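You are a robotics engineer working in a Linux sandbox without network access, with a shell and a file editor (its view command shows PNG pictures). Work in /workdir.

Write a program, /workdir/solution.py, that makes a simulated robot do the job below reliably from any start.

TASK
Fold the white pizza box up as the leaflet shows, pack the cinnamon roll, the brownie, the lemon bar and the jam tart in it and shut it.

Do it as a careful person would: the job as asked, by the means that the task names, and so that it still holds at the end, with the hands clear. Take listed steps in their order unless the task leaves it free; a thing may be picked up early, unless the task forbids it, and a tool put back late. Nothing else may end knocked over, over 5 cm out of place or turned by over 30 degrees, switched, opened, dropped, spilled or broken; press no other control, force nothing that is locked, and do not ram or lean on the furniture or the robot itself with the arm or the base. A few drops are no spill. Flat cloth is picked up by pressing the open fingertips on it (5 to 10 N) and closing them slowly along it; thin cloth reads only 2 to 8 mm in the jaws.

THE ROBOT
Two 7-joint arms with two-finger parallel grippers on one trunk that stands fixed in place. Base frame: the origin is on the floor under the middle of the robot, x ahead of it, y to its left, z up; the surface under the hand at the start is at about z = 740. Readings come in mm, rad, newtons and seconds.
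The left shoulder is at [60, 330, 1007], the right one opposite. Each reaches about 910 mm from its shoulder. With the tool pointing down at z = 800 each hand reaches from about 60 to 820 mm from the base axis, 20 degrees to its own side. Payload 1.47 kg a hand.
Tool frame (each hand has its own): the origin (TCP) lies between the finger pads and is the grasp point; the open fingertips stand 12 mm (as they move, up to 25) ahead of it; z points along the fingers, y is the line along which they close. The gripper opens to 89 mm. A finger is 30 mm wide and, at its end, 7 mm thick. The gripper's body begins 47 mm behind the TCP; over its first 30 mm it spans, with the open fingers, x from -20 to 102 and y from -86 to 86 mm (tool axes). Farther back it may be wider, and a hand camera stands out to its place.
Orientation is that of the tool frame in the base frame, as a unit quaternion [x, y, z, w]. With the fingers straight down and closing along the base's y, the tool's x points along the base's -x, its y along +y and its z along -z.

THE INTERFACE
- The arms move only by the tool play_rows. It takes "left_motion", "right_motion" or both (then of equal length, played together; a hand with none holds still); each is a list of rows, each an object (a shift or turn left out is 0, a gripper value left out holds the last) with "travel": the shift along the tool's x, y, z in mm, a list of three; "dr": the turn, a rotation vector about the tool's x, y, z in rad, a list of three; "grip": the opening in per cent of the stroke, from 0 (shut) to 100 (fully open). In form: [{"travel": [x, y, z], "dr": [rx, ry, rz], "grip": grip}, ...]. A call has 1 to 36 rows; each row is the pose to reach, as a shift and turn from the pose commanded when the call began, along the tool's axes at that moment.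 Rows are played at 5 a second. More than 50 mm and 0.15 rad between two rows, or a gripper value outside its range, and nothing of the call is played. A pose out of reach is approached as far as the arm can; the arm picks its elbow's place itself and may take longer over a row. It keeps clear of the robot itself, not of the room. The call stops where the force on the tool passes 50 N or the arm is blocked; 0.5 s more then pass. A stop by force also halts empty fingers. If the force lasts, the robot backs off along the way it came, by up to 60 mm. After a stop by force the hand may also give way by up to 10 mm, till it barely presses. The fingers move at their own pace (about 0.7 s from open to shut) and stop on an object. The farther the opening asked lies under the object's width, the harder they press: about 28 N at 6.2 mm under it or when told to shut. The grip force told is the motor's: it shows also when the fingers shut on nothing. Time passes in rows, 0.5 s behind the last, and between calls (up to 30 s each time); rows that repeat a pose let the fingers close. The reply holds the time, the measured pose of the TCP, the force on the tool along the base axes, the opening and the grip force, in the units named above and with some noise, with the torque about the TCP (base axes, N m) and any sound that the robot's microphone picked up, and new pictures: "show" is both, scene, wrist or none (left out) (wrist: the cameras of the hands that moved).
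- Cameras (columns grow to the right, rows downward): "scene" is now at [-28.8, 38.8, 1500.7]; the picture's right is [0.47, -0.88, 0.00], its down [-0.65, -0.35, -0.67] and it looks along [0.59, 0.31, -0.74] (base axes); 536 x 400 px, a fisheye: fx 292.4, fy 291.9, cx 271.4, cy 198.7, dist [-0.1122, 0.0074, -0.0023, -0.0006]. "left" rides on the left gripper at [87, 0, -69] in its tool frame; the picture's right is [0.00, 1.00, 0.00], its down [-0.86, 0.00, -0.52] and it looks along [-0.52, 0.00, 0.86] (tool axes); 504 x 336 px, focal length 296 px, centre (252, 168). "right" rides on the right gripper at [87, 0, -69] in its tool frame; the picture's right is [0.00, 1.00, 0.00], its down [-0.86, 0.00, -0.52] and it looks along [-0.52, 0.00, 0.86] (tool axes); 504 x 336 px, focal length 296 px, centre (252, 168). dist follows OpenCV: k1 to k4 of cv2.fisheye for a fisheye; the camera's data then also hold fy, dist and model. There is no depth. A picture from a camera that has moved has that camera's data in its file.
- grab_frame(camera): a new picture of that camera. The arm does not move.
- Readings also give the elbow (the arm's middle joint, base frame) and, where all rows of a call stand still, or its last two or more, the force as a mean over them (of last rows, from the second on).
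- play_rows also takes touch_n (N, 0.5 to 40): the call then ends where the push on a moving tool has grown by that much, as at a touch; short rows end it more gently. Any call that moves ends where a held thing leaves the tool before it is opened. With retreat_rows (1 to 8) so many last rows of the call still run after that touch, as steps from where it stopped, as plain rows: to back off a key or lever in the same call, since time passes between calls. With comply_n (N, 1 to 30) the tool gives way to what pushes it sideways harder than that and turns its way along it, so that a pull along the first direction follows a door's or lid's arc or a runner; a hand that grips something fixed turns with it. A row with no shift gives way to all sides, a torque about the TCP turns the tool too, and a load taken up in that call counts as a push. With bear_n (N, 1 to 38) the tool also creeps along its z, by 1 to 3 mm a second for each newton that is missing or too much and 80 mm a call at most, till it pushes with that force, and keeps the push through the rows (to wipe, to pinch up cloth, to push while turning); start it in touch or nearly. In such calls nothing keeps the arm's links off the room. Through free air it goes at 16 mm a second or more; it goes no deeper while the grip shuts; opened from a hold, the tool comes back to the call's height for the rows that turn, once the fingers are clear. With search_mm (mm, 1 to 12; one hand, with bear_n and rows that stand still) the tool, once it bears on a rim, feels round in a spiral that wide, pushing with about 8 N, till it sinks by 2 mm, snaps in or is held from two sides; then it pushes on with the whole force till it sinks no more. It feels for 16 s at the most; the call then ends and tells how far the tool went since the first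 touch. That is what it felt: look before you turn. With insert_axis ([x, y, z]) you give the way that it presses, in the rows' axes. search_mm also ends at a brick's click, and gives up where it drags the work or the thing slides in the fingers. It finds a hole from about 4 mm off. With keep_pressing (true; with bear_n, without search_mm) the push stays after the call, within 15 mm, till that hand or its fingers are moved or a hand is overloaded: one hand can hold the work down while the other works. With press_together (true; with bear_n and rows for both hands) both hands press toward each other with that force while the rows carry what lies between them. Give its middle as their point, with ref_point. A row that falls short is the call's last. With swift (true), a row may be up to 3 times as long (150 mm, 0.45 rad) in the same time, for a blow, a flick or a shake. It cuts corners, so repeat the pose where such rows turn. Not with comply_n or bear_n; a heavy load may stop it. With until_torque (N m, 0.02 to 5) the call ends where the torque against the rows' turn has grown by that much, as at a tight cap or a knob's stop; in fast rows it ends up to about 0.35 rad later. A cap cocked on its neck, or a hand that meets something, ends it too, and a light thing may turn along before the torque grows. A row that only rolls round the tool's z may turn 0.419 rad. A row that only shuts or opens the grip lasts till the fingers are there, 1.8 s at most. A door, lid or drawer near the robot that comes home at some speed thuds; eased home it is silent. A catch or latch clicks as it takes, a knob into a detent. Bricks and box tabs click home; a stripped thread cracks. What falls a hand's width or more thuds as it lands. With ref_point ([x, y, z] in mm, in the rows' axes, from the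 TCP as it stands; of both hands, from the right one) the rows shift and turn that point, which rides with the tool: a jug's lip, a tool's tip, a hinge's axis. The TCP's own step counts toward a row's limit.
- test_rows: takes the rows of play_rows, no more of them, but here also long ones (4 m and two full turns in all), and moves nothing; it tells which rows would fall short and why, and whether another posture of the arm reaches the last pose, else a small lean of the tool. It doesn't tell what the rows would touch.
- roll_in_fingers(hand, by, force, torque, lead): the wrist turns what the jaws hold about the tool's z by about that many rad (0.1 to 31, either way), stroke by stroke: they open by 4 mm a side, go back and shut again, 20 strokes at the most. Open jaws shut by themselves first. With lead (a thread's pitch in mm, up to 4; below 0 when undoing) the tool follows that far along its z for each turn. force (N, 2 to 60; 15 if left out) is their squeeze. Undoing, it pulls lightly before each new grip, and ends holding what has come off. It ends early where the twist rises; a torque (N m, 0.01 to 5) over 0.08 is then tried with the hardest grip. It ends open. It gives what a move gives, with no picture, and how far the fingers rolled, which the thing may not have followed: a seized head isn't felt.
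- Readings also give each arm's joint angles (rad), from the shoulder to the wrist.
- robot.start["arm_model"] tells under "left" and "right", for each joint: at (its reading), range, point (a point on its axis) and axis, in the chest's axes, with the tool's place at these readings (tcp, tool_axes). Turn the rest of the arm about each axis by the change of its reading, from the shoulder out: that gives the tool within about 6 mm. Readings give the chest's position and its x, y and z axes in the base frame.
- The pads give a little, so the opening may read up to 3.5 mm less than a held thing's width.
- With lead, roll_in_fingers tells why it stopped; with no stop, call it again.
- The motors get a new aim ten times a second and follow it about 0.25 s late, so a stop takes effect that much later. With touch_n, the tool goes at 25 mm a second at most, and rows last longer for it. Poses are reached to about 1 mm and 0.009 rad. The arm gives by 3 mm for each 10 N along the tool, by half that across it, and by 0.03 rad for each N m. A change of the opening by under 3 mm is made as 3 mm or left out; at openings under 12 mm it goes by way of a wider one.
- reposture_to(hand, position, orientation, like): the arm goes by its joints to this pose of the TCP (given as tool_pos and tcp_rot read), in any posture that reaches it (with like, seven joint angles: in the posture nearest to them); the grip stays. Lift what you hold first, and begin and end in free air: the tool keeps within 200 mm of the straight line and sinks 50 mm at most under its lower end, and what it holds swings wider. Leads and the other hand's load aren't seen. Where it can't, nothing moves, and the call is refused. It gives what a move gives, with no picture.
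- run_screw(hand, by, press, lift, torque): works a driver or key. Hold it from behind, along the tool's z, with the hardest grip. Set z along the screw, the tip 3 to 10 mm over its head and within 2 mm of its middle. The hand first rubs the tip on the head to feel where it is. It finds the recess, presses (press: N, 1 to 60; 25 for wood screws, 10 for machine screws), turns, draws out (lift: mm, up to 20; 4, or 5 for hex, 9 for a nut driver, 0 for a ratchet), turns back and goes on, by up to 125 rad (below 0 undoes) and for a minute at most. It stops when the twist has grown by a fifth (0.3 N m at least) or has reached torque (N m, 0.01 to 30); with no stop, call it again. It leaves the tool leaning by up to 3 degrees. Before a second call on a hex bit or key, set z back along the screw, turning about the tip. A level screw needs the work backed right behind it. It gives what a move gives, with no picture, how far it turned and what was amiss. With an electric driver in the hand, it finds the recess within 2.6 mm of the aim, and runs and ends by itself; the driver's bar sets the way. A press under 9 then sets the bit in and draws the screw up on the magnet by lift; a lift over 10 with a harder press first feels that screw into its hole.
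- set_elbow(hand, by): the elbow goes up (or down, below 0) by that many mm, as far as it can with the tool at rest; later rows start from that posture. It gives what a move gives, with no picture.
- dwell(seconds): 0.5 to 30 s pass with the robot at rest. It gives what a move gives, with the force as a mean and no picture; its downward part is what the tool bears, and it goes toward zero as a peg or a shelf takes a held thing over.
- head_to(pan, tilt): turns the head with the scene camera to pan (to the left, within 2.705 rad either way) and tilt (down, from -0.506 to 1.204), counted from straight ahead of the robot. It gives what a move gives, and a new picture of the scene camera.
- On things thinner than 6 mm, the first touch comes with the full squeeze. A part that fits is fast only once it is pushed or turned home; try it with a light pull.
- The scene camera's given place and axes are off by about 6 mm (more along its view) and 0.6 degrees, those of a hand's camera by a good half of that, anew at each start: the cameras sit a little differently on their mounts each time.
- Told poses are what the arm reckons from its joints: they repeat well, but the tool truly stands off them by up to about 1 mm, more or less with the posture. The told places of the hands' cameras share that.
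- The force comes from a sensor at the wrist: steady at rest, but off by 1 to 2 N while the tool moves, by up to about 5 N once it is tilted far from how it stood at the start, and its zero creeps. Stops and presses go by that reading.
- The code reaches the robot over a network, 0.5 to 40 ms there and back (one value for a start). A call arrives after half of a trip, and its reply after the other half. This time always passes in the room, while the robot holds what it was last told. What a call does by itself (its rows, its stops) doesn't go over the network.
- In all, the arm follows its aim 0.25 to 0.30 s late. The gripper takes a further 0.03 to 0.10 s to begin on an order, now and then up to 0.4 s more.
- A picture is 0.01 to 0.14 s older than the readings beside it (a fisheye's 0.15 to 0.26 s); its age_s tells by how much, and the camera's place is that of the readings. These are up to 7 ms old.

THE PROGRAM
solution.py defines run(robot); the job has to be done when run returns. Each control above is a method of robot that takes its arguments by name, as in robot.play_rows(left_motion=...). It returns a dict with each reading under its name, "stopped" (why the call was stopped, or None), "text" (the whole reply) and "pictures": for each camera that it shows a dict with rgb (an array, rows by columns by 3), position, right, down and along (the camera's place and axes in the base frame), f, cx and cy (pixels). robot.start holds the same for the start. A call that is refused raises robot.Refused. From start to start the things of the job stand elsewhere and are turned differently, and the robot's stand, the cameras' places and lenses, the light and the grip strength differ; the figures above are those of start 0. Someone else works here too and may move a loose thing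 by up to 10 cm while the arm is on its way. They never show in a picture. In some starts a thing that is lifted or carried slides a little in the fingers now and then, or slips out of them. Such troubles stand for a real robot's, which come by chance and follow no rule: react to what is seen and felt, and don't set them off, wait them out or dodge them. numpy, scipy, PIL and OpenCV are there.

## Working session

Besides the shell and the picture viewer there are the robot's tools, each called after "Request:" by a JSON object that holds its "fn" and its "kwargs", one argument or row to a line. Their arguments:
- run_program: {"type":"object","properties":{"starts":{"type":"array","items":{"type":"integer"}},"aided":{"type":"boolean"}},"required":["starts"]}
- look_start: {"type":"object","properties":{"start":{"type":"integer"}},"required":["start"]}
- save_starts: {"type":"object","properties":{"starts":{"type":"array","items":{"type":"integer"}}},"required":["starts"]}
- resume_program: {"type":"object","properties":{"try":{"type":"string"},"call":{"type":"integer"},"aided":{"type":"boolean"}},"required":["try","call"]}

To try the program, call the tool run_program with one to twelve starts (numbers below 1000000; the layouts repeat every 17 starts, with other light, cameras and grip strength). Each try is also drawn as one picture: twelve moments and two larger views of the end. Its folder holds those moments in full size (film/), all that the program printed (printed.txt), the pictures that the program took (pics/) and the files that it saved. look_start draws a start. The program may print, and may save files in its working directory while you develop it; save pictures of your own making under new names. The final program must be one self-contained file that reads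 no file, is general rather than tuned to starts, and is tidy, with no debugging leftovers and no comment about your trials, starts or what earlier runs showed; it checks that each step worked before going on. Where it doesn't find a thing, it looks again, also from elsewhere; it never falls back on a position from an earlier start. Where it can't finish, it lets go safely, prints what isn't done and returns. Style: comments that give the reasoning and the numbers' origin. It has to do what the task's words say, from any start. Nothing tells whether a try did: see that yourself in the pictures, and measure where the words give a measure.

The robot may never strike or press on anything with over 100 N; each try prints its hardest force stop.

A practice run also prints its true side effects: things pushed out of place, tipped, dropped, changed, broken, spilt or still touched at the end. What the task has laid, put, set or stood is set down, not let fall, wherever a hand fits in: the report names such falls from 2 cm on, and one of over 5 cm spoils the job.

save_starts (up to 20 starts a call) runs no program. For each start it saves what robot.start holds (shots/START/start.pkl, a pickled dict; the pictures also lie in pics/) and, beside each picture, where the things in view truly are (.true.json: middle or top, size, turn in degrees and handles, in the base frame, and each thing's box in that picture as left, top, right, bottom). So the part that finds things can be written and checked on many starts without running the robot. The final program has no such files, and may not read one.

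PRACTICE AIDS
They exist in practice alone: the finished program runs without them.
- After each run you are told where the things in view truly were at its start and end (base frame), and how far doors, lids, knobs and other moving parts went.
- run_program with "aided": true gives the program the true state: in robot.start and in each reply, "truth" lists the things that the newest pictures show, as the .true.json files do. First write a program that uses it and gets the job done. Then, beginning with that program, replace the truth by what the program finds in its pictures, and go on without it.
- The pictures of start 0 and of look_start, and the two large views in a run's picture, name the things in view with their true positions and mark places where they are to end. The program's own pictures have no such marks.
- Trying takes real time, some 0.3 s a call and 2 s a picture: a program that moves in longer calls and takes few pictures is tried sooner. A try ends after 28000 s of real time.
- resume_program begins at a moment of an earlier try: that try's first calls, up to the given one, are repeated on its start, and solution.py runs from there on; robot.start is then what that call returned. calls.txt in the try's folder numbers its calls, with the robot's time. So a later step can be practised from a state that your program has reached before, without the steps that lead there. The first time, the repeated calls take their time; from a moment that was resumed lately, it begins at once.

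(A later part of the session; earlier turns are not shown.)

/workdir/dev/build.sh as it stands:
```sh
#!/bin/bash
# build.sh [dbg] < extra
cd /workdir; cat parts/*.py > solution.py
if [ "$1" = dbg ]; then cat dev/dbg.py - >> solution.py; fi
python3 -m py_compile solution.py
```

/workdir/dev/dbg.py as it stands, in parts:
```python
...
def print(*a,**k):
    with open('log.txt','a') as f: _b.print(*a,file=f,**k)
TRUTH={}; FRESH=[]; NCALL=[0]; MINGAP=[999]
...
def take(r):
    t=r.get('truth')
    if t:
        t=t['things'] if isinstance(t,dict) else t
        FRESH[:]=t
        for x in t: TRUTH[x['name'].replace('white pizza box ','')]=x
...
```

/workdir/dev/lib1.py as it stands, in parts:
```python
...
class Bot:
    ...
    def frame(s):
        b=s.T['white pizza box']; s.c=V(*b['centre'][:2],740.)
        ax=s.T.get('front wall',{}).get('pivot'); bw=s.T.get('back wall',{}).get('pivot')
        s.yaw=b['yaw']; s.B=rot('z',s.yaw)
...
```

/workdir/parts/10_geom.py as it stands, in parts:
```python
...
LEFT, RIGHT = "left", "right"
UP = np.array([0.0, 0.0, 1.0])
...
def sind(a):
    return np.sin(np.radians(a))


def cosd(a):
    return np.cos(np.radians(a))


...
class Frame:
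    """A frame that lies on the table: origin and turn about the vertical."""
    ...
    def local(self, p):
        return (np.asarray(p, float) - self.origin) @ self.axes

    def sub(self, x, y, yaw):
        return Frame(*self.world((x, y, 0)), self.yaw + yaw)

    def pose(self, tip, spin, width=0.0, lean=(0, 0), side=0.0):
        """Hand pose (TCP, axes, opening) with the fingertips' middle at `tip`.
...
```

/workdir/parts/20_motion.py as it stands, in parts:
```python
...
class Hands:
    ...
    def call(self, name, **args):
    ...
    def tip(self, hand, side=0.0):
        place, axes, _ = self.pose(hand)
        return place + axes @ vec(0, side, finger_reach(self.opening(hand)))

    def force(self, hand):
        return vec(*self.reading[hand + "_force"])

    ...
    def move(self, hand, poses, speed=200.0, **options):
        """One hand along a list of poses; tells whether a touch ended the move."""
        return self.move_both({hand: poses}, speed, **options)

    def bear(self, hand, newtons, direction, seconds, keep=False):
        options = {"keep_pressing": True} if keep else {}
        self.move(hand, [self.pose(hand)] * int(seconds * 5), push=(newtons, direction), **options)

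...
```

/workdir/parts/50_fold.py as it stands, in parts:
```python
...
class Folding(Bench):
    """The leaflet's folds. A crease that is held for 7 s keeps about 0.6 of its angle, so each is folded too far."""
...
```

Request:
{"fn": "run_program", "kwargs": {
  "starts": [0,4,7,15],
  "aided": true
}}

```text
start 0: the program ran to its end; ended at 505 s after 297 calls; force stops 0; side effects: none; picture: runs/044_start0/film.png
truly, at the start (base frame, mm): white pizza box middle [463.0, 300.0, 741.0], turned -23.0 degrees; cinnamon roll middle [432.0, -30.0, 758.0], turned -29.0 degrees; white pizza box inside top [464.0, 302.0, 743.0], turned -23.0 degrees; brownie middle [454.0, -140.0, 755.0], turned -24.0 degrees; lemon bar middle [390.0, -105.0, 755.0], turned -33.0 degrees; jam tart middle [495.0, -64.0, 754.0], turned -29.0 degrees; baking tin middle [443.0, -85.0, 744.0], turned -29.0 degrees; white pizza box front wall middle [421.0, 199.0, 741.0], turned to -0.0 degrees (shut 90.0, open 0.0); white pizza box inner wall middle [400.0, 149.0, 741.0], turned to 0.0 degrees (shut 90.0, open 0.0); white pizza box wall top middle [410.0, 174.0, 741.0], turned to -0.0 degrees (shut 90.0, open 0.0); white pizza box left front ear middle [323.0, 237.0, 741.0], turned to -0.0 degrees (shut 90.0, open 0.0); white pizza box right front ear middle [517.0, 156.0, 741.0], turned to -0.0 degrees (shut 90.0, open 0.0); white pizza box left side middle [366.0, 341.0, 741.0], turned to 0.0 degrees (shut 90.0, open 0.0); leaflet middle [748.0, 79.0, 873.0], turned -87.0 degrees; white pizza box right side middle [560.0, 260.0, 741.0], turned to 0.0 degrees (shut 90.0, open 0.0); white pizza box back wall middle [505.0, 402.0, 741.0], turned to -0.0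 degrees (shut 90.0, open 0.0)
truly, at the end (base frame, mm): white pizza box middle [430.0, 260.0, 742.0], turned -1.0 degrees; cinnamon roll middle [432.0, -30.0, 758.0], turned -29.0 degrees; white pizza box inside top [430.0, 261.0, 743.0], turned -1.0 degrees; brownie middle [454.0, -140.0, 755.0], turned -24.0 degrees; lemon bar middle [390.0, -105.0, 755.0], turned -33.0 degrees; jam tart middle [495.0, -64.0, 754.0], turned -29.0 degrees; white pizza box left side middle [344.0, 260.0, 765.0], turned to 78.7 degrees (shut 90.0, open 0.0); white pizza box left back ear middle [370.0, 348.0, 770.0], turned to 79.3 degrees (shut 90.0, open 0.0); white pizza box left front ear middle [371.0, 172.0, 770.0], turned to 79.4 degrees (shut 90.0, open 0.0); white pizza box right back ear middle [493.0, 346.0, 771.0], turned to 81.7 degrees (shut 90.0, open 0.0); white pizza box right front ear middle [488.0, 172.0, 771.0], turned to 82.1 degrees (shut 90.0, open 0.0); white pizza box right side middle [517.0, 259.0, 764.0], turned to 76.0 degrees (shut 90.0, open 0.0); white pizza box inner wall middle [429.0, 115.0, 785.0], turned to 6.5 degrees (shut 90.0, open 0.0); white pizza box front wall middle [429.0, 151.0, 750.0], turned to 22.3 degrees (shut 90.0, open 0.0); white pizza box wall top middle [429.0, 127.0, 762.0], turned to 33.2 degrees (shut 90.0, open 0.0); white pizza box back wall middle [431.0, 370.0, 741.0], turned to -0.0 degrees (shut 90.0, open 0.0)
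truly, parts that move: white pizza box front wall turns from 90 (shut) to 0 (open) degrees: -0 at the start, -0 to 58.4 on the way, 22.3 at the end; white pizza box inner wall turns from 90 (shut) to 0 (open) degrees: 0 at the start, -1 to 18.7 on the way, 6.5 at the end; white pizza box wall top turns from 90 (shut) to 0 (open) degrees: -0 at the start, -0.1 to 64.3 on the way, 33.2 at the end; white pizza box left front ear turns from 90 (shut) to 0 (open) degrees: -0 at the start, -23.6 to 145.9 on the way, 79.4 at the end; white pizza box right front ear turns from 90 (shut) to 0 (open) degrees: -0 at the start, -13.1 to 146.8 on the way, 82.1 at the end; white pizza box left side turns from 90 (shut) to 0 (open) degrees: 0 at the start, 0 to 144.6 on the way, 78.7 at the end; white pizza box right side turns from 90 (shut) to 0 (open) degrees: 0 at the start, 0 to 140.8 on the way, 76 at the end; white pizza box back wall turns from 90 (shut) to 0 (open) degrees: -0 at the start, -0 to -0 on the way, -0 at the end

start 4: the program ran to its end; ended at 652 s after 373 calls; force stops 0; side effects: none; picture: runs/044_start4/film.png
truly, at the start (base frame, mm): white pizza box middle [411.0, 188.0, 741.0], turned 171.0 degrees; cinnamon roll middle [561.0, -176.0, 758.0], turned 3.0 degrees; white pizza box inside top [411.0, 186.0, 743.0], turned 171.0 degrees; brownie middle [637.0, -258.0, 755.0], turned 8.0 degrees; lemon bar middle [566.0, -262.0, 755.0], turned -1.0 degrees; jam tart middle [633.0, -172.0, 754.0], turned 3.0 degrees; baking tin middle [599.0, -217.0, 744.0], turned 3.0 degrees; white pizza box back wall middle [394.0, 79.0, 741.0], turned to -0.0 degrees (shut 90.0, open 0.0); white pizza box left side middle [515.0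, 171.0, 741.0], turned to 0.0 degrees (shut 90.0, open 0.0); white pizza box left back ear middle [498.0, 63.0, 741.0], turned to 0.0 degrees (shut 90.0, open 0.0); white pizza box right side middle [307.0, 204.0, 741.0], turned to -0.0 degrees (shut 90.0, open 0.0); white pizza box right back ear middle [290.0, 96.0, 741.0], turned to 0.0 degrees (shut 90.0, open 0.0); white pizza box front wall middle [429.0, 297.0, 741.0], turned to -0.0 degrees (shut 90.0, open 0.0); white pizza box lid middle [377.0, -25.0, 741.0], turned to -0.0 degrees (shut 90.0, open 0.0); white pizza box left lid wing middle [471.0, -43.0, 741.0], turned to 0.0 degrees (shut 90.0, open 0.0); white pizza box left front ear middle [533.0, 282.0, 741.0], turned to -0.0 degrees (shut 90.0, open 0.0)
truly, at the end (base frame, mm): white pizza box middle [449.0, 174.0, 742.0], turned 0.0 degrees; cinnamon roll middle [561.0, -176.0, 758.0], turned 3.0 degrees; white pizza box inside top [449.0, 176.0, 743.0], turned 0.0 degrees; brownie middle [637.0, -258.0, 755.0], turned 8.0 degrees; lemon bar middle [566.0, -262.0, 755.0], turned -1.0 degrees; jam tart middle [633.0, -172.0, 754.0], turned 3.0 degrees; white pizza box left side middle [363.0, 173.0, 765.0], turned to 79.3 degrees (shut 90.0, open 0.0); white pizza box left back ear middle [388.0, 262.0, 769.0], turned to 79.1 degrees (shut 90.0, open 0.0); white pizza box left front ear middle [392.0, 85.0, 770.0], turned to 80.3 degrees (shut 90.0, open 0.0); white pizza box right back ear middle [510.0, 262.0, 770.0], turned to 80.0 degrees (shut 90.0, open 0.0); white pizza box right side middle [536.0, 175.0, 765.0], turned to 76.8 degrees (shut 90.0, open 0.0); white pizza box right front ear middle [508.0, 87.0, 771.0], turned to 82.2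 degrees (shut 90.0, open 0.0); white pizza box inner wall middle [450.0, 29.0, 786.0], turned to 7.8 degrees (shut 90.0, open 0.0); white pizza box front wall middle [450.0, 65.0, 751.0], turned to 22.8 degrees (shut 90.0, open 0.0); white pizza box wall top middle [450.0, 42.0, 763.0], turned to 31.4 degrees (shut 90.0, open 0.0); white pizza box back wall middle [448.0, 284.0, 742.0], turned to 0.0 degrees (shut 90.0, open 0.0)
truly, parts that move: white pizza box back wall turns from 90 (shut) to 0 (open) degrees: -0 at the start, -0 to 0.2 on the way, 0 at the end; white pizza box left side turns from 90 (shut) to 0 (open) degrees: 0 at the start, -0.1 to 144.5 on the way, 79.3 at the end; white pizza box left back ear turns from 90 (shut) to 0 (open) degrees: 0 at the start, -23.4 to 145 on the way, 79.1 at the end; white pizza box right side turns from 90 (shut) to 0 (open) degrees: -0 at the start, -0.1 to 142.2 on the way, 76.8 at the end; white pizza box right back ear turns from 90 (shut) to 0 (open) degrees: 0 at the start, -16.9 to 143.5 on the way, 80 at the end; white pizza box front wall turns from 90 (shut) to 0 (open) degrees: -0 at the start, -0 to 59.7 on the way, 22.8 at the end; white pizza box lid turns from 90 (shut) to 0 (open) degrees: -0 at the start, -0.1 to 0.1 on the way, -0 at the end; white pizza box left lid wing turns from 90 (shut) to 0 (open) degrees: 0 at the start, 0 to 0.1 on the way, 0.1 at the end

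start 7: the program ran to its end; ended at 522 s after 307 calls; force stops 1, the hardest at 65 N; side effects: none; picture: runs/044_start7/film.png
truly, at the start (base frame, mm): white pizza box middle [512.0, 219.0, 741.0], turned 51.0 degrees; cinnamon roll middle [588.0, -63.0, 758.0], turned -18.0 degrees; white pizza box inside top [511.0, 220.0, 743.0], turned 51.0 degrees; brownie middle [630.0, -167.0, 755.0], turned -13.0 degrees; lemon bar middle [562.0, -145.0, 755.0], turned -22.0 degrees; jam tart middle [657.0, -85.0, 754.0], turned -18.0 degrees; white pizza box back wall middle [426.0, 288.0, 741.0], turned to -0.0 degrees (shut 90.0, open 0.0); white pizza box left back ear middle [361.0, 205.0, 741.0], turned to 0.0 degrees (shut 90.0, open 0.0); white pizza box left side middle [447.0, 137.0, 741.0], turned to 0.0 degrees (shut 90.0, open 0.0); white pizza box right back ear middle [492.0, 369.0, 741.0], turned to 0.0 degrees (shut 90.0, open 0.0); white pizza box right side middle [578.0, 301.0, 741.0], turned to -0.0 degrees (shut 90.0, open 0.0); white pizza box lid middle [344.0, 353.0, 741.0], turned to -0.0 degrees (shut 90.0, open 0.0); baking tin middle [609.0, -115.0, 744.0], turned -18.0 degrees; white pizza box left lid wing middle [282.0, 281.0, 741.0], turned to 0.0 degrees (shut 90.0, open 0.0); white pizza box right lid wing middle [401.0, 429.0, 741.0], turned to 0.0 degrees (shut 90.0, open 0.0); white pizza box front wall middle [599.0, 150.0, 741.0], turned to -0.0 degrees (shut 90.0, open 0.0)
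truly, at the end (base frame, mm): white pizza box middle [503.0, 193.0, 741.0], turned 1.0 degrees; cinnamon roll middle [588.0, -63.0, 758.0], turned -18.0 degrees; white pizza box inside top [503.0, 195.0, 743.0], turned 1.0 degrees; brownie middle [630.0, -167.0, 755.0], turned -13.0 degrees; lemon bar middle [562.0, -145.0, 755.0], turned -22.0 degrees; jam tart middle [657.0, -85.0, 754.0], turned -18.0 degrees; white pizza box inner wall middle [505.0, 92.0, 794.0], turned to 69.5 degrees (shut 90.0, open 0.0); white pizza box left side middle [419.0, 192.0, 765.0], turned to 85.6 degrees (shut 90.0, open 0.0); white pizza box left back ear middle [444.0, 279.0, 767.0], turned to 81.4 degrees (shut 90.0, open 0.0); white pizza box left front ear middle [450.0, 105.0, 767.0], turned to 82.6 degrees (shut 90.0, open 0.0); white pizza box right side middle [587.0, 195.0, 765.0], turned to 83.4 degrees (shut 90.0, open 0.0); white pizza box right front ear middle [560.0, 107.0, 768.0], turned to 81.9 degrees (shut 90.0, open 0.0); white pizza box right back ear middle [559.0, 282.0, 768.0], turned to 80.3 degrees (shut 90.0, open 0.0); white pizza box front wall middle [505.0, 90.0, 758.0], turned to 45.4 degrees (shut 90.0, open 0.0); white pizza box back wall middle [501.0, 303.0, 741.0], turned to -0.0 degrees (shut 90.0, open 0.0); white pizza box lid middle [498.0, 408.0, 741.0], turned to 0.0 degrees (shut 90.0, open 0.0)
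truly, parts that move: white pizza box back wall turns from 90 (shut) to 0 (open) degrees: -0 at the start, -0.1 to 0.1 on the way, -0 at the end; white pizza box left back ear turns from 90 (shut) to 0 (open) degrees: 0 at the start, -26.2 to 145.6 on the way, 81.4 at the end; white pizza box left side turns from 90 (shut) to 0 (open) degrees: 0 at the start, 0 to 145.5 on the way, 85.6 at the end; white pizza box right back ear turns from 90 (shut) to 0 (open) degrees: 0 at the start, -13.6 to 147 on the way, 80.3 at the end; white pizza box right side turns from 90 (shut) to 0 (open) degrees: -0 at the start, -0 to 141 on the way, 83.4 at the end; white pizza box lid turns from 90 (shut) to 0 (open) degrees: -0 at the start, -0 to -0 on the way, 0 at the end; white pizza box left lid wing turns from 90 (shut) to 0 (open) degrees: 0 at the start, 0 to 0 on the way, 0 at the end; white pizza box right lid wing turns from 90 (shut) to 0 (open) degrees: 0 at the start, -0.1 to 0 on the way, 0 at the end

start 15: the program ran to its end; ended at 642 s after 387 calls; force stops 0; side effects: none; picture: runs/044_start15/film.png
truly, at the start (base frame, mm): white pizza box middle [462.0, 350.0, 741.0], turned -41.0 degrees; cinnamon roll middle [586.0, -79.0, 758.0], turned 125.0 degrees; white pizza box inside top [463.0, 351.0, 743.0], turned -41.0 degrees; brownie middle [616.0, 30.0, 755.0], turned 130.0 degrees; lemon bar middle [657.0, -29.0, 755.0], turned 121.0 degrees; jam tart middle [545.0, -20.0, 754.0], turned 125.0 degrees; baking tin middle [601.0, -25.0, 744.0], turned 125.0 degrees; white pizza box front wall middle [391.0, 266.0, 741.0], turned to -0.0 degrees (shut 90.0, open 0.0); white pizza box wall top middle [373.0, 246.0, 741.0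], turned to -0.0 degrees (shut 90.0, open 0.0); white pizza box right side middle [542.0, 282.0, 741.0], turned to 0.0 degrees (shut 90.0, open 0.0); white pizza box right front ear middle [469.0, 196.0, 741.0], turned to -0.0 degrees (shut 90.0, open 0.0); white pizza box inner wall middle [356.0, 226.0, 741.0], turned to 0.0 degrees (shut 90.0, open 0.0); white pizza box left side middle [383.0, 419.0, 741.0], turned to 0.0 degrees (shut 90.0, open 0.0); white pizza box left front ear middle [309.0, 333.0, 741.0], turned to -0.0 degrees (shut 90.0, open 0.0); white pizza box back wall middle [534.0, 434.0, 741.0], turned to -0.0 degrees (shut 90.0, open 0.0); white pizza box right back ear middle [613.0, 365.0, 741.0], turned to 0.0 degrees (shut 90.0, open 0.0)
truly, at the end (base frame, mm): white pizza box middle [431.0, 155.0, 742.0], turned 0.0 degrees; cinnamon roll middle [586.0, -79.0, 758.0], turned 125.0 degrees; white pizza box inside top [431.0, 157.0, 743.0], turned 0.0 degrees; brownie middle [616.0, 30.0, 755.0], turned 130.0 degrees; lemon bar middle [657.0, -29.0, 755.0], turned 121.0 degrees; jam tart middle [545.0, -20.0, 754.0], turned 125.0 degrees; white pizza box left back ear middle [376.0, 244.0, 765.0], turned to 79.0 degrees (shut 90.0, open 0.0); white pizza box lid middle [433.0, 370.0, 741.0], turned to 0.0 degrees (shut 90.0, open 0.0); white pizza box right back ear middle [488.0, 243.0, 765.0], turned to 79.8 degrees (shut 90.0, open 0.0); white pizza box back wall middle [432.0, 265.0, 742.0], turned to -0.0 degrees (shut 90.0, open 0.0); white pizza box left lid wing middle [338.0, 374.0, 742.0], turned to 0.0 degrees (shut 90.0, open 0.0); white pizza box right lid wing middle [528.0, 373.0, 742.0], turned to 0.1 degrees (shut 90.0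, open 0.0); white pizza box left side middle [350.0, 156.0, 765.0], turned to 89.0 degrees (shut 90.0, open 0.0); white pizza box lid flap middle [433.0, 471.0, 742.0], turned to 0.1 degrees (shut 90.0, open 0.0); white pizza box right side middle [513.0, 155.0, 765.0], turned to 89.0 degrees (shut 90.0, open 0.0); white pizza box wall top middle [431.0, 72.0, 789.0], turned to 85.3 degrees (shut 90.0, open 0.0)
truly, parts that move: white pizza box front wall turns from 90 (shut) to 0 (open) degrees: -0 at the start, -0 to 93.6 on the way, 89.4 at the end; white pizza box wall top turns from 90 (shut) to 0 (open) degrees: -0 at the start, -0.6 to 90.6 on the way, 85.3 at the end; white pizza box right side turns from 90 (shut) to 0 (open) degrees: 0 at the start, 0 to 141.9 on the way, 89 at the end; white pizza box right front ear turns from 90 (shut) to 0 (open) degrees: -0 at the start, -16.2 to 146.6 on the way, 89.6 at the end; white pizza box inner wall turns from 90 (shut) to 0 (open) degrees: 0 at the start, -0.4 to 105.7 on the way, 93.8 at the end; white pizza box left side turns from 90 (shut) to 0 (open) degrees: 0 at the start, 0 to 144.1 on the way, 89 at the end; white pizza box left front ear turns from 90 (shut) to 0 (open) degrees: -0 at the start, -22.2 to 148.7 on the way, 89.6 at the end; white pizza box back wall turns from 90 (shut) to 0 (open) degrees: -0 at the start, -0 to -0 on the way, -0 at the end
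```

```bash
cd /workdir; for s in 0 4 7 15; do echo == $s; tail -22 runs/044_start$s/log.txt | cut -c1-210; done
```

```text
== 0
[7 t=12] survey q=1.00 [461.  299.7] -22.6 err [-2.  -0.5] -0.0 
[25 t=48] survey q=0.99 [432.3 270. ] -3.9 err [-1.5 -1.4] 0.1 
[51 t=98] calibrate q=1.00 [434.2 270.8] -3.9 err [ 0.5 -0.5] 0.2 
[66 t=126] locate q=1.00 [427.8 258.9] -0.4 err [ 0.8 -0.7] 0.1 
[74 t=142] hold q=1.00 [427.6 259.6] -0.4 err [0.4 0. ] 0.1 
[91 t=178] locate q=0.92 [427.9 259.3] -0.4 err [ 0.7 -1.1] 0.1 ns=85/85
[99 t=192] hold q=0.97 [429.2 261.6] -0.3 err [ 0.8 -0.8] 0.0 ns=87/85
[116 t=228] locate q=0.91 [428.5 260.9] -0.2 err [ 0.9 -1.1] -0.1 ns=84/85 fs=83/83
[124 t=243] hold q=0.83 [428.9 262.4] -0.0 err [ 0.3 -0.6] 0.2 ns=86/85 fs=83/83
[139 t=271] locate q=0.94 [428.7 261.5] -0.2 err [ 0.3 -0.9] 0.1 ns=80/80 nbe=75/79 fs=77/76 fbe=77/82
[147 t=285] hold q=0.75 [429.2 261.4] -0.3 err [ 0.6 -0.8] -0.1 ns=80/80 nbe=75/79 fs=77/76 fbe=77/82
[162 t=312] locate q=0.98 [429.2 260.8] -0.3 err [ 0.8 -0.8] 0.0 ns=79/79 nfe=82/79 nbe=76/79 fs=77/76 ffe=85/82 fbe=77/82
[170 t=328] hold q=0.98 [428.6 260.4] -0.2 err [-0. -1.] 0.1 ns=79/79 nfe=83/79 nbe=76/79 fs=77/76 ffe=85/82 fbe=77/82
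[187 t=360] locate q=0.99 [429.2 260.4] -0.3 err [ 0.6 -0.2] 0.0 fw=1/0 ns=79/79 nfe=81/79 nbe=78/79 fs=77/76 ffe=84/82 fbe=77/82
[195 t=373] hold q=0.99 [428.9 259.7] -0.3 err [ 0.1 -0.6] 0.2 fw=0 ns=80/79 nfe=81/79 nbe=78/79 fs=77/76 ffe=84/82 fbe=77/82
[217 t=413] locate q=0.90 [429.2 260.4] -0.5 err [ 0.  -0.2] 0.0 fw=52/26 ns=79/79 nfe=79/80 nbe=79/79 fs=76/76 ffe=84/82 fbe=78/82
[225 t=428] hold q=0.88 [431.3 258.6] -0.0 err [ 0.7 -1. ] 0.3 fw=46/26 ns=78/79 nfe=80/79 nbe=79/79 fs=76/76 ffe=84 fbe=78/82
[263 t=500] survey q=0.74 [427.7 263.5] -0.8 err [-2.5  3.9] -0.3 fw=87/22 wt=89 iw=89/6 ns=80/79 nfe=80/79 nbe=79/79 fs=76/76 ffe=84/82 fbe=82/82
[266 t=505] locate q=0.56 [430.9 259.4] -0.5 err [ 0.7 -0.2] 0.0 fw=30/22 wt=85/33 iw=86/6 ns=79/79 nfe=80/79 nbe=79/79 fs=77/76 ffe=83/82 fbe=81/82
TROUBLE the box does not look as it should
[266 t=505] end bw=-0 fw=22 iw=6 lbe=79 lfe=79 ls=79 rbe=82 rfe=82 rs=76 wt=33 ([430.0, 260.0, 742.0], -1.0, 0)
== 4
[105 t=225] calibrate q=0.94 [440.3 179.5] 0.3 err [0.3 0.8] -0.4 
[113 t=242] hold q=0.99 [441.  179.7] 0.5 err [0.4 1.1] 0.1 
[130 t=278] locate q=0.91 [440.8 178.8] 0.4 err [ 0. -0.] -0.2 ns=86/85
[138 t=292] hold q=0.92 [442.2 179.9] 0.6 err [-0.  -0.1] -0.1 ns=86/85
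[155 t=325] locate q=0.82 [441.3 179.5] 0.5 err [ 0.1 -0.3] -0.2 ns=86/85 fs=83/83
[163 t=341] hold q=0.91 [442.9 182.3] 0.6 err [0.7 1.5] -0.1 ns=81/85 fs=83/83
[178 t=368] locate q=0.88 [442.4 180.6] 0.5 err [ 0.2 -0. ] 0.0 ns=80/80 nbe=76/79 fs=78/78 fbe=78/80
[186 t=382] hold q=0.77 [443.5 180.4] 0.5 err [0.7 0.2] -0.2 ns=79/80 nbe=76/79 fs=78/78 fbe=78/80
[201 t=409] locate q=0.97 [442.6 179.6] 0.5 err [0.2 0. ] 0.1 ns=80/80 nfe=82/80 nbe=76/79 fs=77/77 ffe=87/82 fbe=77/80
[209 t=425] hold q=0.98 [444.4 179.1] 0.6 err [0.2 0.9] -0.1 ns=81/80 nfe=83/80 nbe=76/79 fs=77/77 ffe=87 fbe=77/80
Raising the front wall: the card's edge slips off the finger
[231 t=464] locate q=0.98 [444.2 178.9] 0.5 err [-0.   0.7] -0.2 fw=1/1 ns=80/80 nfe=81/80 nbe=77/79 fs=77/77 ffe=85/82 fbe=80/80
[239 t=479] hold q=0.99 [445.4 177.7] 0.6 err [0.  0.5] 0.1 fw=-1/1 ns=81/80 nfe=81/80 nbe=77/79 fs=77/77 ffe=85 fbe=80/80
Raising the front wall: the card's edge slips off the finger
[261 t=518] locate q=0.99 [445.6 177.6] 0.5 err [-0.   0.8] -0.0 fw=2/1 ns=80/80 nfe=80/80 nbe=78/79 fs=77/77 ffe=84/82 fbe=80/80
[269 t=533] hold q=0.98 [446.8 176.4] 0.6 err [0.  0.6] -0.1 fw=-0/1 ns=81/80 nfe=81/80 nbe=78/79 fs=77/77 ffe=84 fbe=80/80
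[286 t=562] locate q=0.89 [446.3 176.9] 0.3 err [-0.1  1.1] -0.2 fw=51/26 ns=81/79 nfe=79/80 nbe=79/79 fs=76/77 ffe=84/82 fbe=81/80
[294 t=576] hold q=0.78 [449.5 174.6] 0.7 err [ 1.1 -0.4] 0.2 fw=47/26 ns=80/79 nfe=79/80 nbe=79/79 fs=76/77 ffe=84 fbe=81/80
[332 t=648] survey q=0.68 [447.2 179.7] -0.1 err [-1.6  5.7] -0.8 fw=87/23 wt=86 iw=87/8 ns=81/79 nfe=80/80 nbe=80/79 fs=76/77 ffe=84/82 fbe=82/80
[335 t=652] locate q=0.55 [449.3 174.8] 0.3 err [0.5 0.8] -0.4 fw=29/23 wt=83/31 iw=84/8 ns=80/79 nfe=80/80 nbe=79/79 fs=77/77 ffe=83/82 fbe=82/80
TROUBLE the box does not look as it should
[335 t=652] end bw=0 fw=23 iw=8 lbe=79 lfe=80 ls=79 rbe=80 rfe=82 rs=77 wt=31 ([449.0, 174.0, 742.0], 0.0, 0)
== 7
[103 t=207] hold q=1.00 [494.  198.4] 0.9 err [-1.2 -1.4] 0.2 ns=87/85
[120 t=242] locate q=0.91 [495.  198.5] 1.0 err [ 0.6 -0.9] -0.1 ns=86/85 fs=83/83
[128 t=255] hold q=0.85 [495.9 199.2] 1.1 err [ 0.7 -1.4] 0.3 ns=86/85 fs=84/83
[143 t=284] locate q=0.94 [495.3 199.4] 0.9 err [ 0.7 -0.8] 0.1 ns=80/79 nbe=78/82 fs=78/77 fbe=77/80
[151 t=299] hold q=0.73 [496.6 199.6] 0.9 err [ 1.2 -0.2] 0.0 ns=79/79 nbe=78/82 fs=78/77 fbe=77/80
[166 t=327] locate q=0.98 [496.2 198.7] 1.0 err [ 0.6 -0.9] -0.0 ns=81/81 nfe=82/80 nbe=78/82 fs=76/75 ffe=86/82 fbe=76/80
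[174 t=342] hold q=0.98 [497.5 198.6] 1.0 err [ 0.3 -0.3] 0.2 ns=81/81 nfe=83/80 nbe=78/82 fs=76/75 ffe=86/82 fbe=76/80
[191 t=372] locate q=0.97 [497.7 197.7] 1.1 err [ 0.7 -0.5] 0.4 fw=10/3 ns=81/81 nfe=81/80 nbe=79/82 fs=76/75 ffe=84/82 fbe=76/80
[199 t=387] hold q=0.87 [499.  198.2] 1.1 err [0.6 0.8] 0.0 fw=9/3 ns=81/81 nfe=81/80 nbe=79/82 fs=76/75 ffe=84 fbe=76/80
[216 t=417] locate q=0.97 [498.8 196.9] 1.0 err [0.4 0.5] 0.0 fw=41/34 ns=80/80 nfe=80/80 nbe=81/81 fs=76/75 ffe=82/82 fbe=79/80
[224 t=432] hold q=0.88 [500.7 195.2] 1.2 err [ 1.1 -0.8] 0.3 fw=44/34 ns=80/80 nfe=80/80 nbe=81/81 fs=76/75 ffe=82 fbe=79/80
     238 lock_tabs:899 t=462 gap 38 l tip [-0.2 54.6  3.1] F [-0.7  0.   3.7] w 0.0 g 22 r tip [  1.8 -81.1  48.4] F [-1.6 -1.8  5.2] w 30.0 g 1 STOP stopped in row 4 (right hand): the force on the tool passed 
Locking the front wall: stopped in row 4 (right hand): the force on the tool passed its limit at 65 N (the readings are from after the stop); the commanded pose is now the measured one
[246 t=475] locate q=0.92 [501.9 193.9] 1.4 err [ 0.7 -0.5] 0.2 fw=24/45 wt=88/32 iw=82/70 ns=86/86 nfe=84/83 nbe=78/81 fs=84/83 ffe=84/82 fbe=75/80
[254 t=489] hold q=0.23 [502.4 193.9] 1.5 err [ 0.6 -0.1] 0.2 fw=24/45 wt=88/32 iw=82/70 ns=87/86 nfe=84/83 nbe=78/81 fs=84/83 ffe=84 fbe=75/80
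Locking the front wall: the box has moved
[260 t=498] locate q=0.91 [502.9 193.5] 1.4 err [ 1.1 -0.5] 0.1 fw=26/45 wt=87/32 iw=77/70 ns=86/86 nfe=86/83 nbe=77/81 fs=84/83 ffe=85/82 fbe=74/80
[268 t=513] hold q=0.26 [503.3 193.5] 1.4 err [0.5 0.1] 0.2 fw=26/45 wt=87/32 iw=77/70 ns=87/86 nfe=86 nbe=77/81 fs=84/83 ffe=85/82 fbe=74/80
Locking the front wall: the box has moved
[274 t=522] locate q=0.92 [503.9 192.5] 1.4 err [ 1.1 -0.9] 0.2 fw=26/45 wt=87/32 iw=72/70 ns=85/86 nfe=88/83 nbe=76/81 fs=84/83 ffe=86/82 fbe=73/80
TROUBLE Locking the front wall did not work out
[274 t=522] end bw=-0 fw=45 iw=70 lbe=81 lfe=83 ls=86 rbe=80 rfe=82 rs=83 wt=32 ([503.0, 193.0, 741.0], 1.0, 0)
== 15
[321 t=597] locate q=0.91 [430.2 155.5] -0.4 err [-1.2  0.4] -0.3 fw=88 wt=99/85 iw=90 ns=90/89 nfe=80 nbe=74/79 nw=-0/0 fs=89/89 ffe=81 fbe=76/80
     327 touch_down:688 t=609 gap -4 l tip [ 39.4 215.3   9.7] F [ 0.1 -1.5  2. ] w 0.0 g 19 STOP stopped in row 2 (left hand): the force on the tool changed 
     328 hold:705 t=612 gap 0 l tip [ 39.4 215.4   8.1] F [ 5.6 -3.  26.4] w 0.0 g 16 
     329 hold:707 t=613 gap 0 l tip [ 39.4 215.5   8.1] F [ 5.5 -3.1 26.6] w 0.0 g 17 
[329 t=613] hold q=0.96 [430.8 156.1] -0.4 err [-0.6  0.8] 0.0 fw=88 wt=99 iw=90 ns=89/89 nfe=80/90 nbe=74/79 nw=0/0 fs=89/89 ffe=81 fbe=76/80
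   !! 330 lift_edge:755 right hand out of reach, approached as far as the arm can: row 5 (row 5: the arm is stretched; short by 12.0 mm and 0.0 rad)
   !! 331 lift_edge:756 right hand out of reach, approached as far as the arm can: row 3 (row 3: the arm is stretched; short by 2.0 mm and 0.0 rad)
   !! 332 lift_edge:758 right hand out of reach, approached as far as the arm can: row 1 (row 1: the arm is stretched; short by 0.0 mm and 0.0 rad)
   !! 333 lift_edge:764 right hand out of reach, approached as far as the arm can: row 1 (row 1: the arm is stretched; short by 3.0 mm and 0.0 rad)
   !! 336 lift_edge:756 right hand out of reach, approached as far as the arm can: row 1 (row 1: the arm is stretched; short by 1.0 mm and 0.0 rad)
   !! 337 lift_edge:758 right hand out of reach, approached as far as the arm can: row 1 (row 1: the arm is stretched; short by 0.0 mm and 0.0 rad)
   !! 338 lift_edge:764 right hand out of reach, approached as far as the arm can: row 1 (row 1: the arm is stretched; short by 3.0 mm and 0.0 rad)
   !! 340 lift_edge:755 right hand out of reach, approached as far as the arm can: row 2 (row 2: the arm is stretched; short by 8.0 mm and 0.0 rad)
   !! 341 lift_edge:756 right hand out of reach, approached as far as the arm can: row 3 (row 3: the arm is stretched; short by 0.0 mm and 0.0 rad)
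   !! 342 lift_edge:758 right hand out of reach, approached as far as the arm can: row 4 (row 4: the arm is stretched; short by 0.0 mm and 0.0 rad)
   !! 343 lift_edge:764 right hand out of reach, approached as far as the arm can: row 1 (row 1: the arm is stretched; short by 5.0 mm and 0.017 rad)
Folding the near wing: the card's edge slips off the finger
     345 withdraw:567 t=630 gap -2 l tip [ 38.8 214.9   8.2] F [ 6.1 -3.1 24.5] w 0.0 g 18 r tip [-120.   195.1  109.2] F [-0.4 -0.   0. ] w 36.0 g 0 
     346 withdraw:562 t=631 gap -4 l tip [ 39.  214.8   8.8] F [-2.8 -2.3  7.6] w 0.0 g 19 
[351 t=642] locate q=0.91 [430.5 155.9] -0.4 err [-0.9  0.6] -0.0 fw=88 wt=99/85 iw=90 ns=90/89 nfe=80 nbe=74/79 nw=-0/0 fs=89/89 ffe=81 fbe=75/80
TROUBLE Folding the near wing did not work out
[351 t=642] end bw=-0 lbe=79 llw=0 ls=89 l=0 lf=0 rbe=80 rlw=0 rs=89 wt=85 ([431.0, 155.0, 742.0], 0.0, 0)
```

```bash
cd /workdir && for s in 0 4 7 15; do echo == $s; grep -E "lift_edge|raise_front" runs/044_start$s/calls.log | grep -E "r tip \[ *-?[0-9]\.[0-9]* +-[0-9]{2,3}" | sed -E 's/gap [0-9-]+ l tip (\[[^]]*\]) F (\[[^]]*\]) w [0-9.]+ g [0-9]+/L \1 \2/' | cut -c1-170; done
```

```text
== 0
171 lift_edge:755 t=330 L [ 1.1 55.5  2.7] [-1.4  7.4 24.2] r tip [  -0.4 -174.1    3. ] F [-0.6 -0.5 -0.3] w 35.9 g 0 
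172 lift_edge:756 t=332 L [ 1.1 55.2  2.8] [-1.3  7.  24.1] r tip [   0.6 -168.7    3. ] F [-0.8 -1.6  2.1] w 35.9 g 1 
173 lift_edge:758 t=334 L [ 1.3 55.2  2.8] [-1.   7.  23.8] r tip [   0.7 -165.8    2.6] F [-2.  -8.5  5.8] w 37.4 g 5 
174 lift_edge:764 t=338 L [ 1.2 55.2  2.8] [-1.1  7.  24.1] r tip [   0.4 -148.5   52.8] F [-0.7 -6.1  2.2] w 37.1 g 3 
175 lift_edge:767 t=339 L [ 1.2 55.1  2.8] [-1.2  6.7 24. ] r tip [  -0.7 -169.9   53.2] F [-0.7  0.2  0.2] w 35.9 g 0 
196 lift_edge:755 t=375 L [ 1.5 54.3  2.9] [-1.2  5.8 24. ] r tip [   0.  -173.4    3.3] F [-0.5  0.3  0.4] w 35.9 g 0 
197 lift_edge:756 t=377 L [ 1.5 54.1  2.9] [-0.9  5.5 24. ] r tip [   0.3 -168.9    2.8] F [-0.3 -1.   2.6] w 35.9 g 0 
198 lift_edge:758 t=378 L [ 1.5 54.1  3. ] [-0.9  5.7 23.5] r tip [   0.2 -166.1    2.5] F [-2.5 -8.1  5.2] w 37.4 g 5 
199 lift_edge:764 t=383 L [ 1.5 54.1  3. ] [-1.   5.3 24.1] r tip [  -0.6 -145.4   53.8] F [-0.3 -0.1  0.1] w 35.9 g 0 
200 lift_edge:767 t=384 L [ 1.5 54.   3. ] [-1.   5.5 23.5] r tip [  -0.9 -170.    54.7] F [-0.8 -0.   0. ] w 35.9 g 0 
201 lift_edge:755 t=385 L [ 1.5 53.9  3. ] [-1.   5.2 24.2] r tip [   0.6 -173.7    3.5] F [-0.6  0.1  0. ] w 35.9 g 0 
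202 lift_edge:756 t=386 L [ 1.6 53.8  3. ] [-0.8  4.9 23.7] r tip [  -0.1 -168.9    2.5] F [-0.3 -1.2  2.5] w 35.9 g 0 
203 lift_edge:758 t=388 L [ 1.6 53.8  3. ] [-0.5  4.9 23.3] r tip [   0.2 -166.5    2.3] F [-2.7 -8.4  6.3] w 37.4 g 4 
204 lift_edge:764 t=393 L [ 1.6 53.8  3. ] [-0.7  4.9 23.5] r tip [  -0.  -150.    52.6] F [-0.1 -5.2  1.2] w 36.7 g 3 
205 lift_edge:767 t=394 L [ 1.6 53.8  3. ] [-0.9  4.9 23.7] r tip [  -1.1 -171.3   53. ] F [-0.7  0.2  0.1] w 35.9 g 0 
== 4
210 lift_edge:755 t=426 L [-1.2 54.5  3.8] [-0.8  8.5 26.2] r tip [   0.1 -173.1    4.1] F [ 0.5 -0.6  0.5] w 36.0 g 0 
211 lift_edge:756 t=428 L [-1.  54.2  3.7] [-0.5  8.3 25.6] r tip [  -0.2 -169.9    2.6] F [-0.2 -2.2  3.8] w 36.4 g 2 
212 lift_edge:758 t=430 L [-1.  54.1  3.7] [-0.4  8.2 25.4] r tip [  -0.1 -167.     2.3] F [-0.6 -7.6  6.1] w 37.4 g 4 
213 lift_edge:764 t=434 L [-1.2 54.1  3.7] [-0.7  7.9 25.8] r tip [  -0.3 -146.7   53.4] F [ 0.1 -0.6  0.4] w 36.0 g 0 
214 lift_edge:767 t=435 L [-1.1 54.   3.7] [-0.9  8.1 26.2] r tip [  -0.2 -171.8   53.7] F [ 0.3 -0.1  0.3] w 36.0 g 0 
215 lift_edge:755 t=436 L [-1.1 54.   3.7] [-0.6  7.7 25.5] r tip [   0.4 -173.9    4.1] F [ 0.3 -0.3  0.4] w 36.0 g 0 
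216 lift_edge:756 t=438 L [-1.1 53.9  3.7] [-0.6  7.8 25.5] r tip [   0.  -169.6    2.8] F [ 0.4 -2.2  3.3] w 36.4 g 1 
217 lift_edge:758 t=439 L [-1.1 53.9  3.7] [-0.3  7.9 25.4] r tip [  -0.8 -167.2    2.8] F [-2.9 -7.7  4.6] w 37.4 g 4 
218 lift_edge:764 t=444 L [-1.1 53.8  3.7] [-0.6  7.6 25.6] r tip [   0.1 -146.6   54.6] F [ 0.3 -0.5  0.2] w 36.0 g 0 
219 lift_edge:767 t=445 L [-1.1 53.7  3.7] [-1.   7.6 26.3] r tip [  -0.4 -171.6   54.3] F [ 0.3 -0.4  0.3] w 36.0 g 0 
220 lift_edge:755 t=446 L [-1.  53.6  3.6] [-0.7  7.  26.1] r tip [   0.6 -173.4    4.4] F [ 0.4 -0.4 -0.1] w 36.0 g 0 
221 lift_edge:756 t=447 L [-1.  53.5  3.6] [-0.2  6.9 25.3] r tip [   0.  -169.5    2.5] F [ 0.3 -2.4  3.4] w 36.4 g 1 
222 lift_edge:758 t=449 L [-1.1 53.4  3.6] [-1.8  7.6 26.1] r tip [  -0.1 -167.7    2.7] F [-0.2 -8.1  4.1] w 37.4 g 4 
223 lift_edge:764 t=453 L [-1.  53.4  3.5] [-1.7  7.4 26. ] r tip [  -0.8 -146.5   54.1] F [ 0.2 -0.5  0.3] w 36.0 g 0 
224 lift_edge:767 t=454 L [-1.  53.2  3.5] [-2.1  8.1 26.6] r tip [  -0.2 -172.    53.8] F [ 0.3 -0.4  0.2] w 36.0 g 0 
240 lift_edge:755 t=481 L [-0.2 55.5  3.7] [-1.9  8.6 24.3] r tip [   0.4 -174.1    4.2] F [ 0.5 -0.5  0.3] w 36.0 g 0 
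241 lift_edge:756 t=483 L [-0.4 55.2  3.7] [-1.6  8.2 23.9] r tip [  -0.8 -168.5    2.9] F [ 0.4 -1.3  2.5] w 36.0 g 0 
242 lift_edge:758 t=484 L [-0.3 55.1  3.7] [-2.2  8.3 26.1] r tip [  -0.4 -166.7    2.4] F [-1.9 -8.4  4.6] w 37.4 g 5 
243 lift_edge:764 t=489 L [-0.3 55.1  3.6] [-2.4  8.2 26.1] r tip [  -0.4 -145.6   54.1] F [ 0.2 -0.4  0.1] w 36.0 g 0 
244 lift_edge:767 t=490 L [-0.3 55.   3.6] [-2.2  8.3 26.1] r tip [  -0.2 -170.8   54.5] F [ 0.3 -0.3  0.2] w 36.0 g 0 
245 lift_edge:755 t=491 L [-0.3 55.   3.6] [-2.1  7.7 26.2] r tip [  -0.5 -173.3    3.4] F [ 0.2 -0.2  0.5] w 36.0 g 0 
246 lift_edge:756 t=492 L [-0.3 54.9  3.6] [-2.2  8.  26.1] r tip [   0.9 -170.8    2.5] F [ 0.4 -2.4  3.2] w 36.4 g 0 
247 lift_edge:758 t=494 L [-0.2 54.9  3.6] [-2.1  8.1 25.9] r tip [   0.3 -167.5    2.6] F [-1.1 -6.7  4.4] w 37.1 g 3 
248 lift_edge:764 t=498 L [-0.2 54.9  3.6] [-2.1  7.7 26.1] r tip [  -0.  -145.5   54. ] F [ 0.2 -0.4  0.4] w 36.0 g 0 
249 lift_edge:767 t=499 L [-0.2 54.8  3.6] [-2.2  8.1 25.7] r tip [  -0.3 -170.8   53.6] F [ 0.4 -0.2  0.3] w 36.0 g 0 
250 lift_edge:755 t=500 L [-0.2 54.8  3.6] [-2.3  7.5 26.3] r tip [   1.4 -173.9    4.3] F [ 0.4 -0.2  0.2] w 36.0 g 0 
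251 lift_edge:756 t=502 L [-0.2 54.7  3.6] [-2.   7.6 25.8] r tip [  -0.9 -169.3    2.6] F [ 0.6 -1.6  2.5] w 36.4 g 1 
252 lift_edge:758 t=503 L [-0.2 54.7  3.6] [-1.9  7.7 25.6] r tip [  -1.1 -167.2    2.6] F [-0.3 -8.5  5.9] w 37.4 g 4 
253 lift_edge:764 t=508 L [-0.2 54.7  3.6] [-2.1  7.5 25.8] r tip [  -0.4 -144.2   53.2] F [ 0.3 -0.6  0. ] w 36.0 g 0 
254 lift_edge:767 t=509 L [-0.2 54.7  3.6] [-2.1  7.7 26. ] r tip [  -0.9 -169.5   53. ] F [ 0.3 -0.4  0.4] w 36.0 g 0 
270 lift_edge:755 t=534 L [-1.2 55.2  3.7] [-0.7  7.6 24.9] r tip [   0.5 -173.4    3.9] F [ 0.5 -0.4  0.6] w 36.0 g 0 
271 lift_edge:756 t=536 L [-1.2 55.   3.7] [-0.5  7.2 24.7] r tip [  -0.2 -170.     2.6] F [ 0.4 -2.3  3.4] w 36.4 g 1 
272 lift_edge:758 t=538 L [-1.2 54.9  3.6] [-0.5  7.2 24.7] r tip [   0.2 -166.6    2.5] F [-1.  -8.7  6. ] w 37.4 g 4 
273 lift_edge:764 t=542 L [-1.2 54.9  3.6] [-0.6  7.3 24.9] r tip [  -0.3 -150.    53. ] F [ 0.5 -6.1  1.8] w 37.1 g 3 
274 lift_edge:767 t=543 L [-1.2 54.8  3.6] [-0.5  7.1 24.6] r tip [  -1.  -171.    53.6] F [ 0.2 -0.4  0.2] w 36.0 g 0 
== 7
175 lift_edge:755 t=343 L [-0.2 54.   2.4] [-1.5  6.5 24.8] r tip [   0.2 -173.9    4.1] F [-0.4 -0.3  0.2] w 35.9 g 0 
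176 lift_edge:756 t=345 L [-0.  53.8  2.1] [-1.3  6.4 24.4] r tip [  -0.  -169.     2.6] F [ 0.7 -1.2  1.5] w 35.9 g 0 
177 lift_edge:758 t=347 L [ 0.  53.8  2.1] [-0.7  5.8 23.8] r tip [  -0.6 -166.3    2.3] F [-1.5 -8.   5. ] w 37.6 g 4 
178 lift_edge:764 t=351 L [ 0.1 53.8  2.1] [-1.   5.8 23.8] r tip [  -0.2 -149.4   52.7] F [-1.7 -6.5  1.6] w 37.2 g 3 
179 lift_edge:767 t=352 L [ 0.1 53.6  2.1] [-1.5  6.  24.5] r tip [  -0.2 -170.    54. ] F [-0.2 -0.6  0.3] w 35.9 g 0 
200 lift_edge:755 t=389 L [-0.4 53.9  2.3] [-1.   5.7 24.2] r tip [   0.9 -173.4    4.4] F [-0.  -0.6  1. ] w 35.9 g 0 
201 lift_edge:756 t=390 L [-0.4 53.8  2.3] [-1.   5.5 24.3] r tip [  -0.8 -170.2    2.7] F [ 0.2 -1.7  1.9] w 35.9 g 0 
202 lift_edge:758 t=392 L [-0.5 53.7  2.3] [-0.7  5.7 23.8] r tip [  -0.4 -166.6    2.5] F [-2.1 -8.3  4.8] w 37.6 g 4 
203 lift_edge:764 t=396 L [-0.3 53.7  2.3] [-0.9  5.6 24.2] r tip [  -0.4 -142.7   51.7] F [ 0.5 -3.9  0.9] w 36.8 g 2 
204 lift_edge:767 t=398 L [-0.2 53.5  2.1] [-0.9  5.3 24.2] r tip [  -0.9 -164.7   52. ] F [ 0.1 -0.5 -0.4] w 35.9 g 0 
== 15
174 lift_edge:755 t=340 L [ 0.2 54.9  2.8] [-0.4  6.7 24.1] r tip [   1.2 -173.3    4.9] F [-0.6  0.1 -0.3] w 36.0 g 0 
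175 lift_edge:756 t=342 L [ 0.4 54.6  2.8] [-0.4  6.3 23.8] r tip [  -0.4 -168.8    2.6] F [ 0.  -1.6  1.7] w 36.0 g 1 
176 lift_edge:758 t=344 L [ 0.4 54.5  2.8] [ 0.   6.4 23.5] r tip [  -0.1 -166.9    2.3] F [-2.2 -8.7  5.5] w 38.1 g 4 
177 lift_edge:764 t=348 L [ 0.4 54.5  2.8] [-0.2  5.9 23.9] r tip [   0.1 -146.6   53.1] F [-0.6 -0.4 -0.4] w 36.0 g 0 
178 lift_edge:767 t=350 L [ 0.4 54.3  2.8] [-0.3  5.5 24.2] r tip [  -1.  -171.3   52.7] F [-0.2 -0.  -0.4] w 36.0 g 0 
179 lift_edge:755 t=351 L [ 0.4 54.1  2.8] [-0.1  4.9 24.4] r tip [   0.4 -173.5    4.5] F [-0.5  0.2  0.1] w 36.0 g 0 
180 lift_edge:756 t=352 L [ 0.2 53.8  2.9] [-0.1  5.  23.9] r tip [   0.3 -169.5    2.3] F [-0.3 -1.5  2. ] w 36.4 g 1 
181 lift_edge:758 t=354 L [ 0.2 53.7  2.9] [ 0.1  4.9 23.4] r tip [   0.6 -167.8    2.4] F [-2.2 -8.8  5.2] w 38.1 g 5 
182 lift_edge:764 t=359 L [ 0.3 53.7  2.9] [ 0.1  5.  23.7] r tip [   0.4 -151.3   52.3] F [ 0.1 -6.   1.3] w 37.1 g 3 
183 lift_edge:767 t=360 L [ 0.3 53.6  2.9] [ 0.1  5.2 23.7] r tip [  -0.7 -171.5   53.4] F [-0.6  0.4 -0.4] w 36.0 g 0 
201 lift_edge:755 t=390 L [-0.8 54.7  2.8] [-0.8  5.7 25.8] r tip [   0.6 -173.6    3.8] F [-0.2 -0.   0.2] w 36.0 g 0 
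202 lift_edge:756 t=392 L [-0.8 54.6  3. ] [-0.5  5.6 25.5] r tip [  -0.2 -169.9    2.5] F [ 0.  -1.2  2.1] w 36.0 g 0 
203 lift_edge:758 t=394 L [-0.8 54.6  3. ] [-0.2  5.6 25.1] r tip [  -0.5 -167.1    2.3] F [-2.4 -8.5  5.7] w 37.7 g 4 
204 lift_edge:764 t=395 L [-0.8 54.6  3. ] [-0.6  5.6 25.9] r tip [  -1.  -167.7    3.8] F [-0.7 -2.2  0.4] w 36.4 g 0 STOP stopped in row 4 (right hand): the held thing 
205 lift_edge:764 t=399 L [-0.7 54.6  3. ] [-0.1  5.6 25.2] r tip [  -0.5 -149.6   53.2] F [-2.2 -5.8  1.7] w 37.1 g 3 
206 lift_edge:767 t=400 L [-0.7 54.5  3. ] [-0.2  5.3 25.4] r tip [   0.1 -172.2   53.1] F [-0.6  0.2 -0.3] w 36.0 g 0 
```

```bash
cd /workdir && awk '$2>=423 && $2<=428' runs/044_start4/calls.txt; cat > dev/x45.py <<'EOF'
def run(robot):
    take(robot.start); J=Folding(robot); H=J.hands
    J.box.frame=BOX[0]=Frame(444.4,179.1,740,0.6); H.asked={LEFT:0,RIGHT:36}
    crease=J.box.frame.sub(0,-86.6,-90); hand=RIGHT; length=98
    out,pad=crease.axes[:,0],J.pad(crease,-90)
    def trial(push,top,dip,step=3,R=98,lean=6,pre=0):
        H.move(hand, [pad(length + 9, 25, lean), pad(length + 7, 2, lean)], 150)
        H.move(hand, [pad(length + 7, 1, lean)] * 3 + [pad(length + 2, 1, lean)], 15, push=(2, -UP))
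        H.bear(hand, push, -out - UP * 0.1, 1.2)
        x, _, z = crease.local(H.tip(hand, 18)); f0=crease.axes.T@H.force(hand)
        arc = np.linspace(0, top, int(np.radians(top) * R / step) + 2)[1:]
        H.move(hand, [pad(x + R * (cosd(a) - 1)-pre, z + R * sind(a), lean) for a in arc], push=(push, -out * cosd(dip) - UP * sind(dip)))
        print(push,top,dip,step,R,lean,pre,'x,z',round(x,1),round(z,1),f0,'->',crease.axes.T@H.force(hand),crease.local(H.tip(hand,18)))
        H.call('grab_frame',camera=RIGHT); print('     ',[round(TRUTH[n]['now'],1) for n in ('front wall','wall top','inner wall') if any(x['name'].endswith(n) for x in FRESH)])
        H.move(hand, [H.pose(hand, out * 25)], 80)
    for k in range(3):
        trial(8,9,16); trial(8,9,4); trial(8,20,16); trial(8,20,4); trial(12,9,16)
EOF
dev/build.sh dbg < dev/x45.py
```

```text
234 423.8 s play_rows
235 424.8 s dwell
236 424.8 s grab_frame
237 426.5 s play_rows
```

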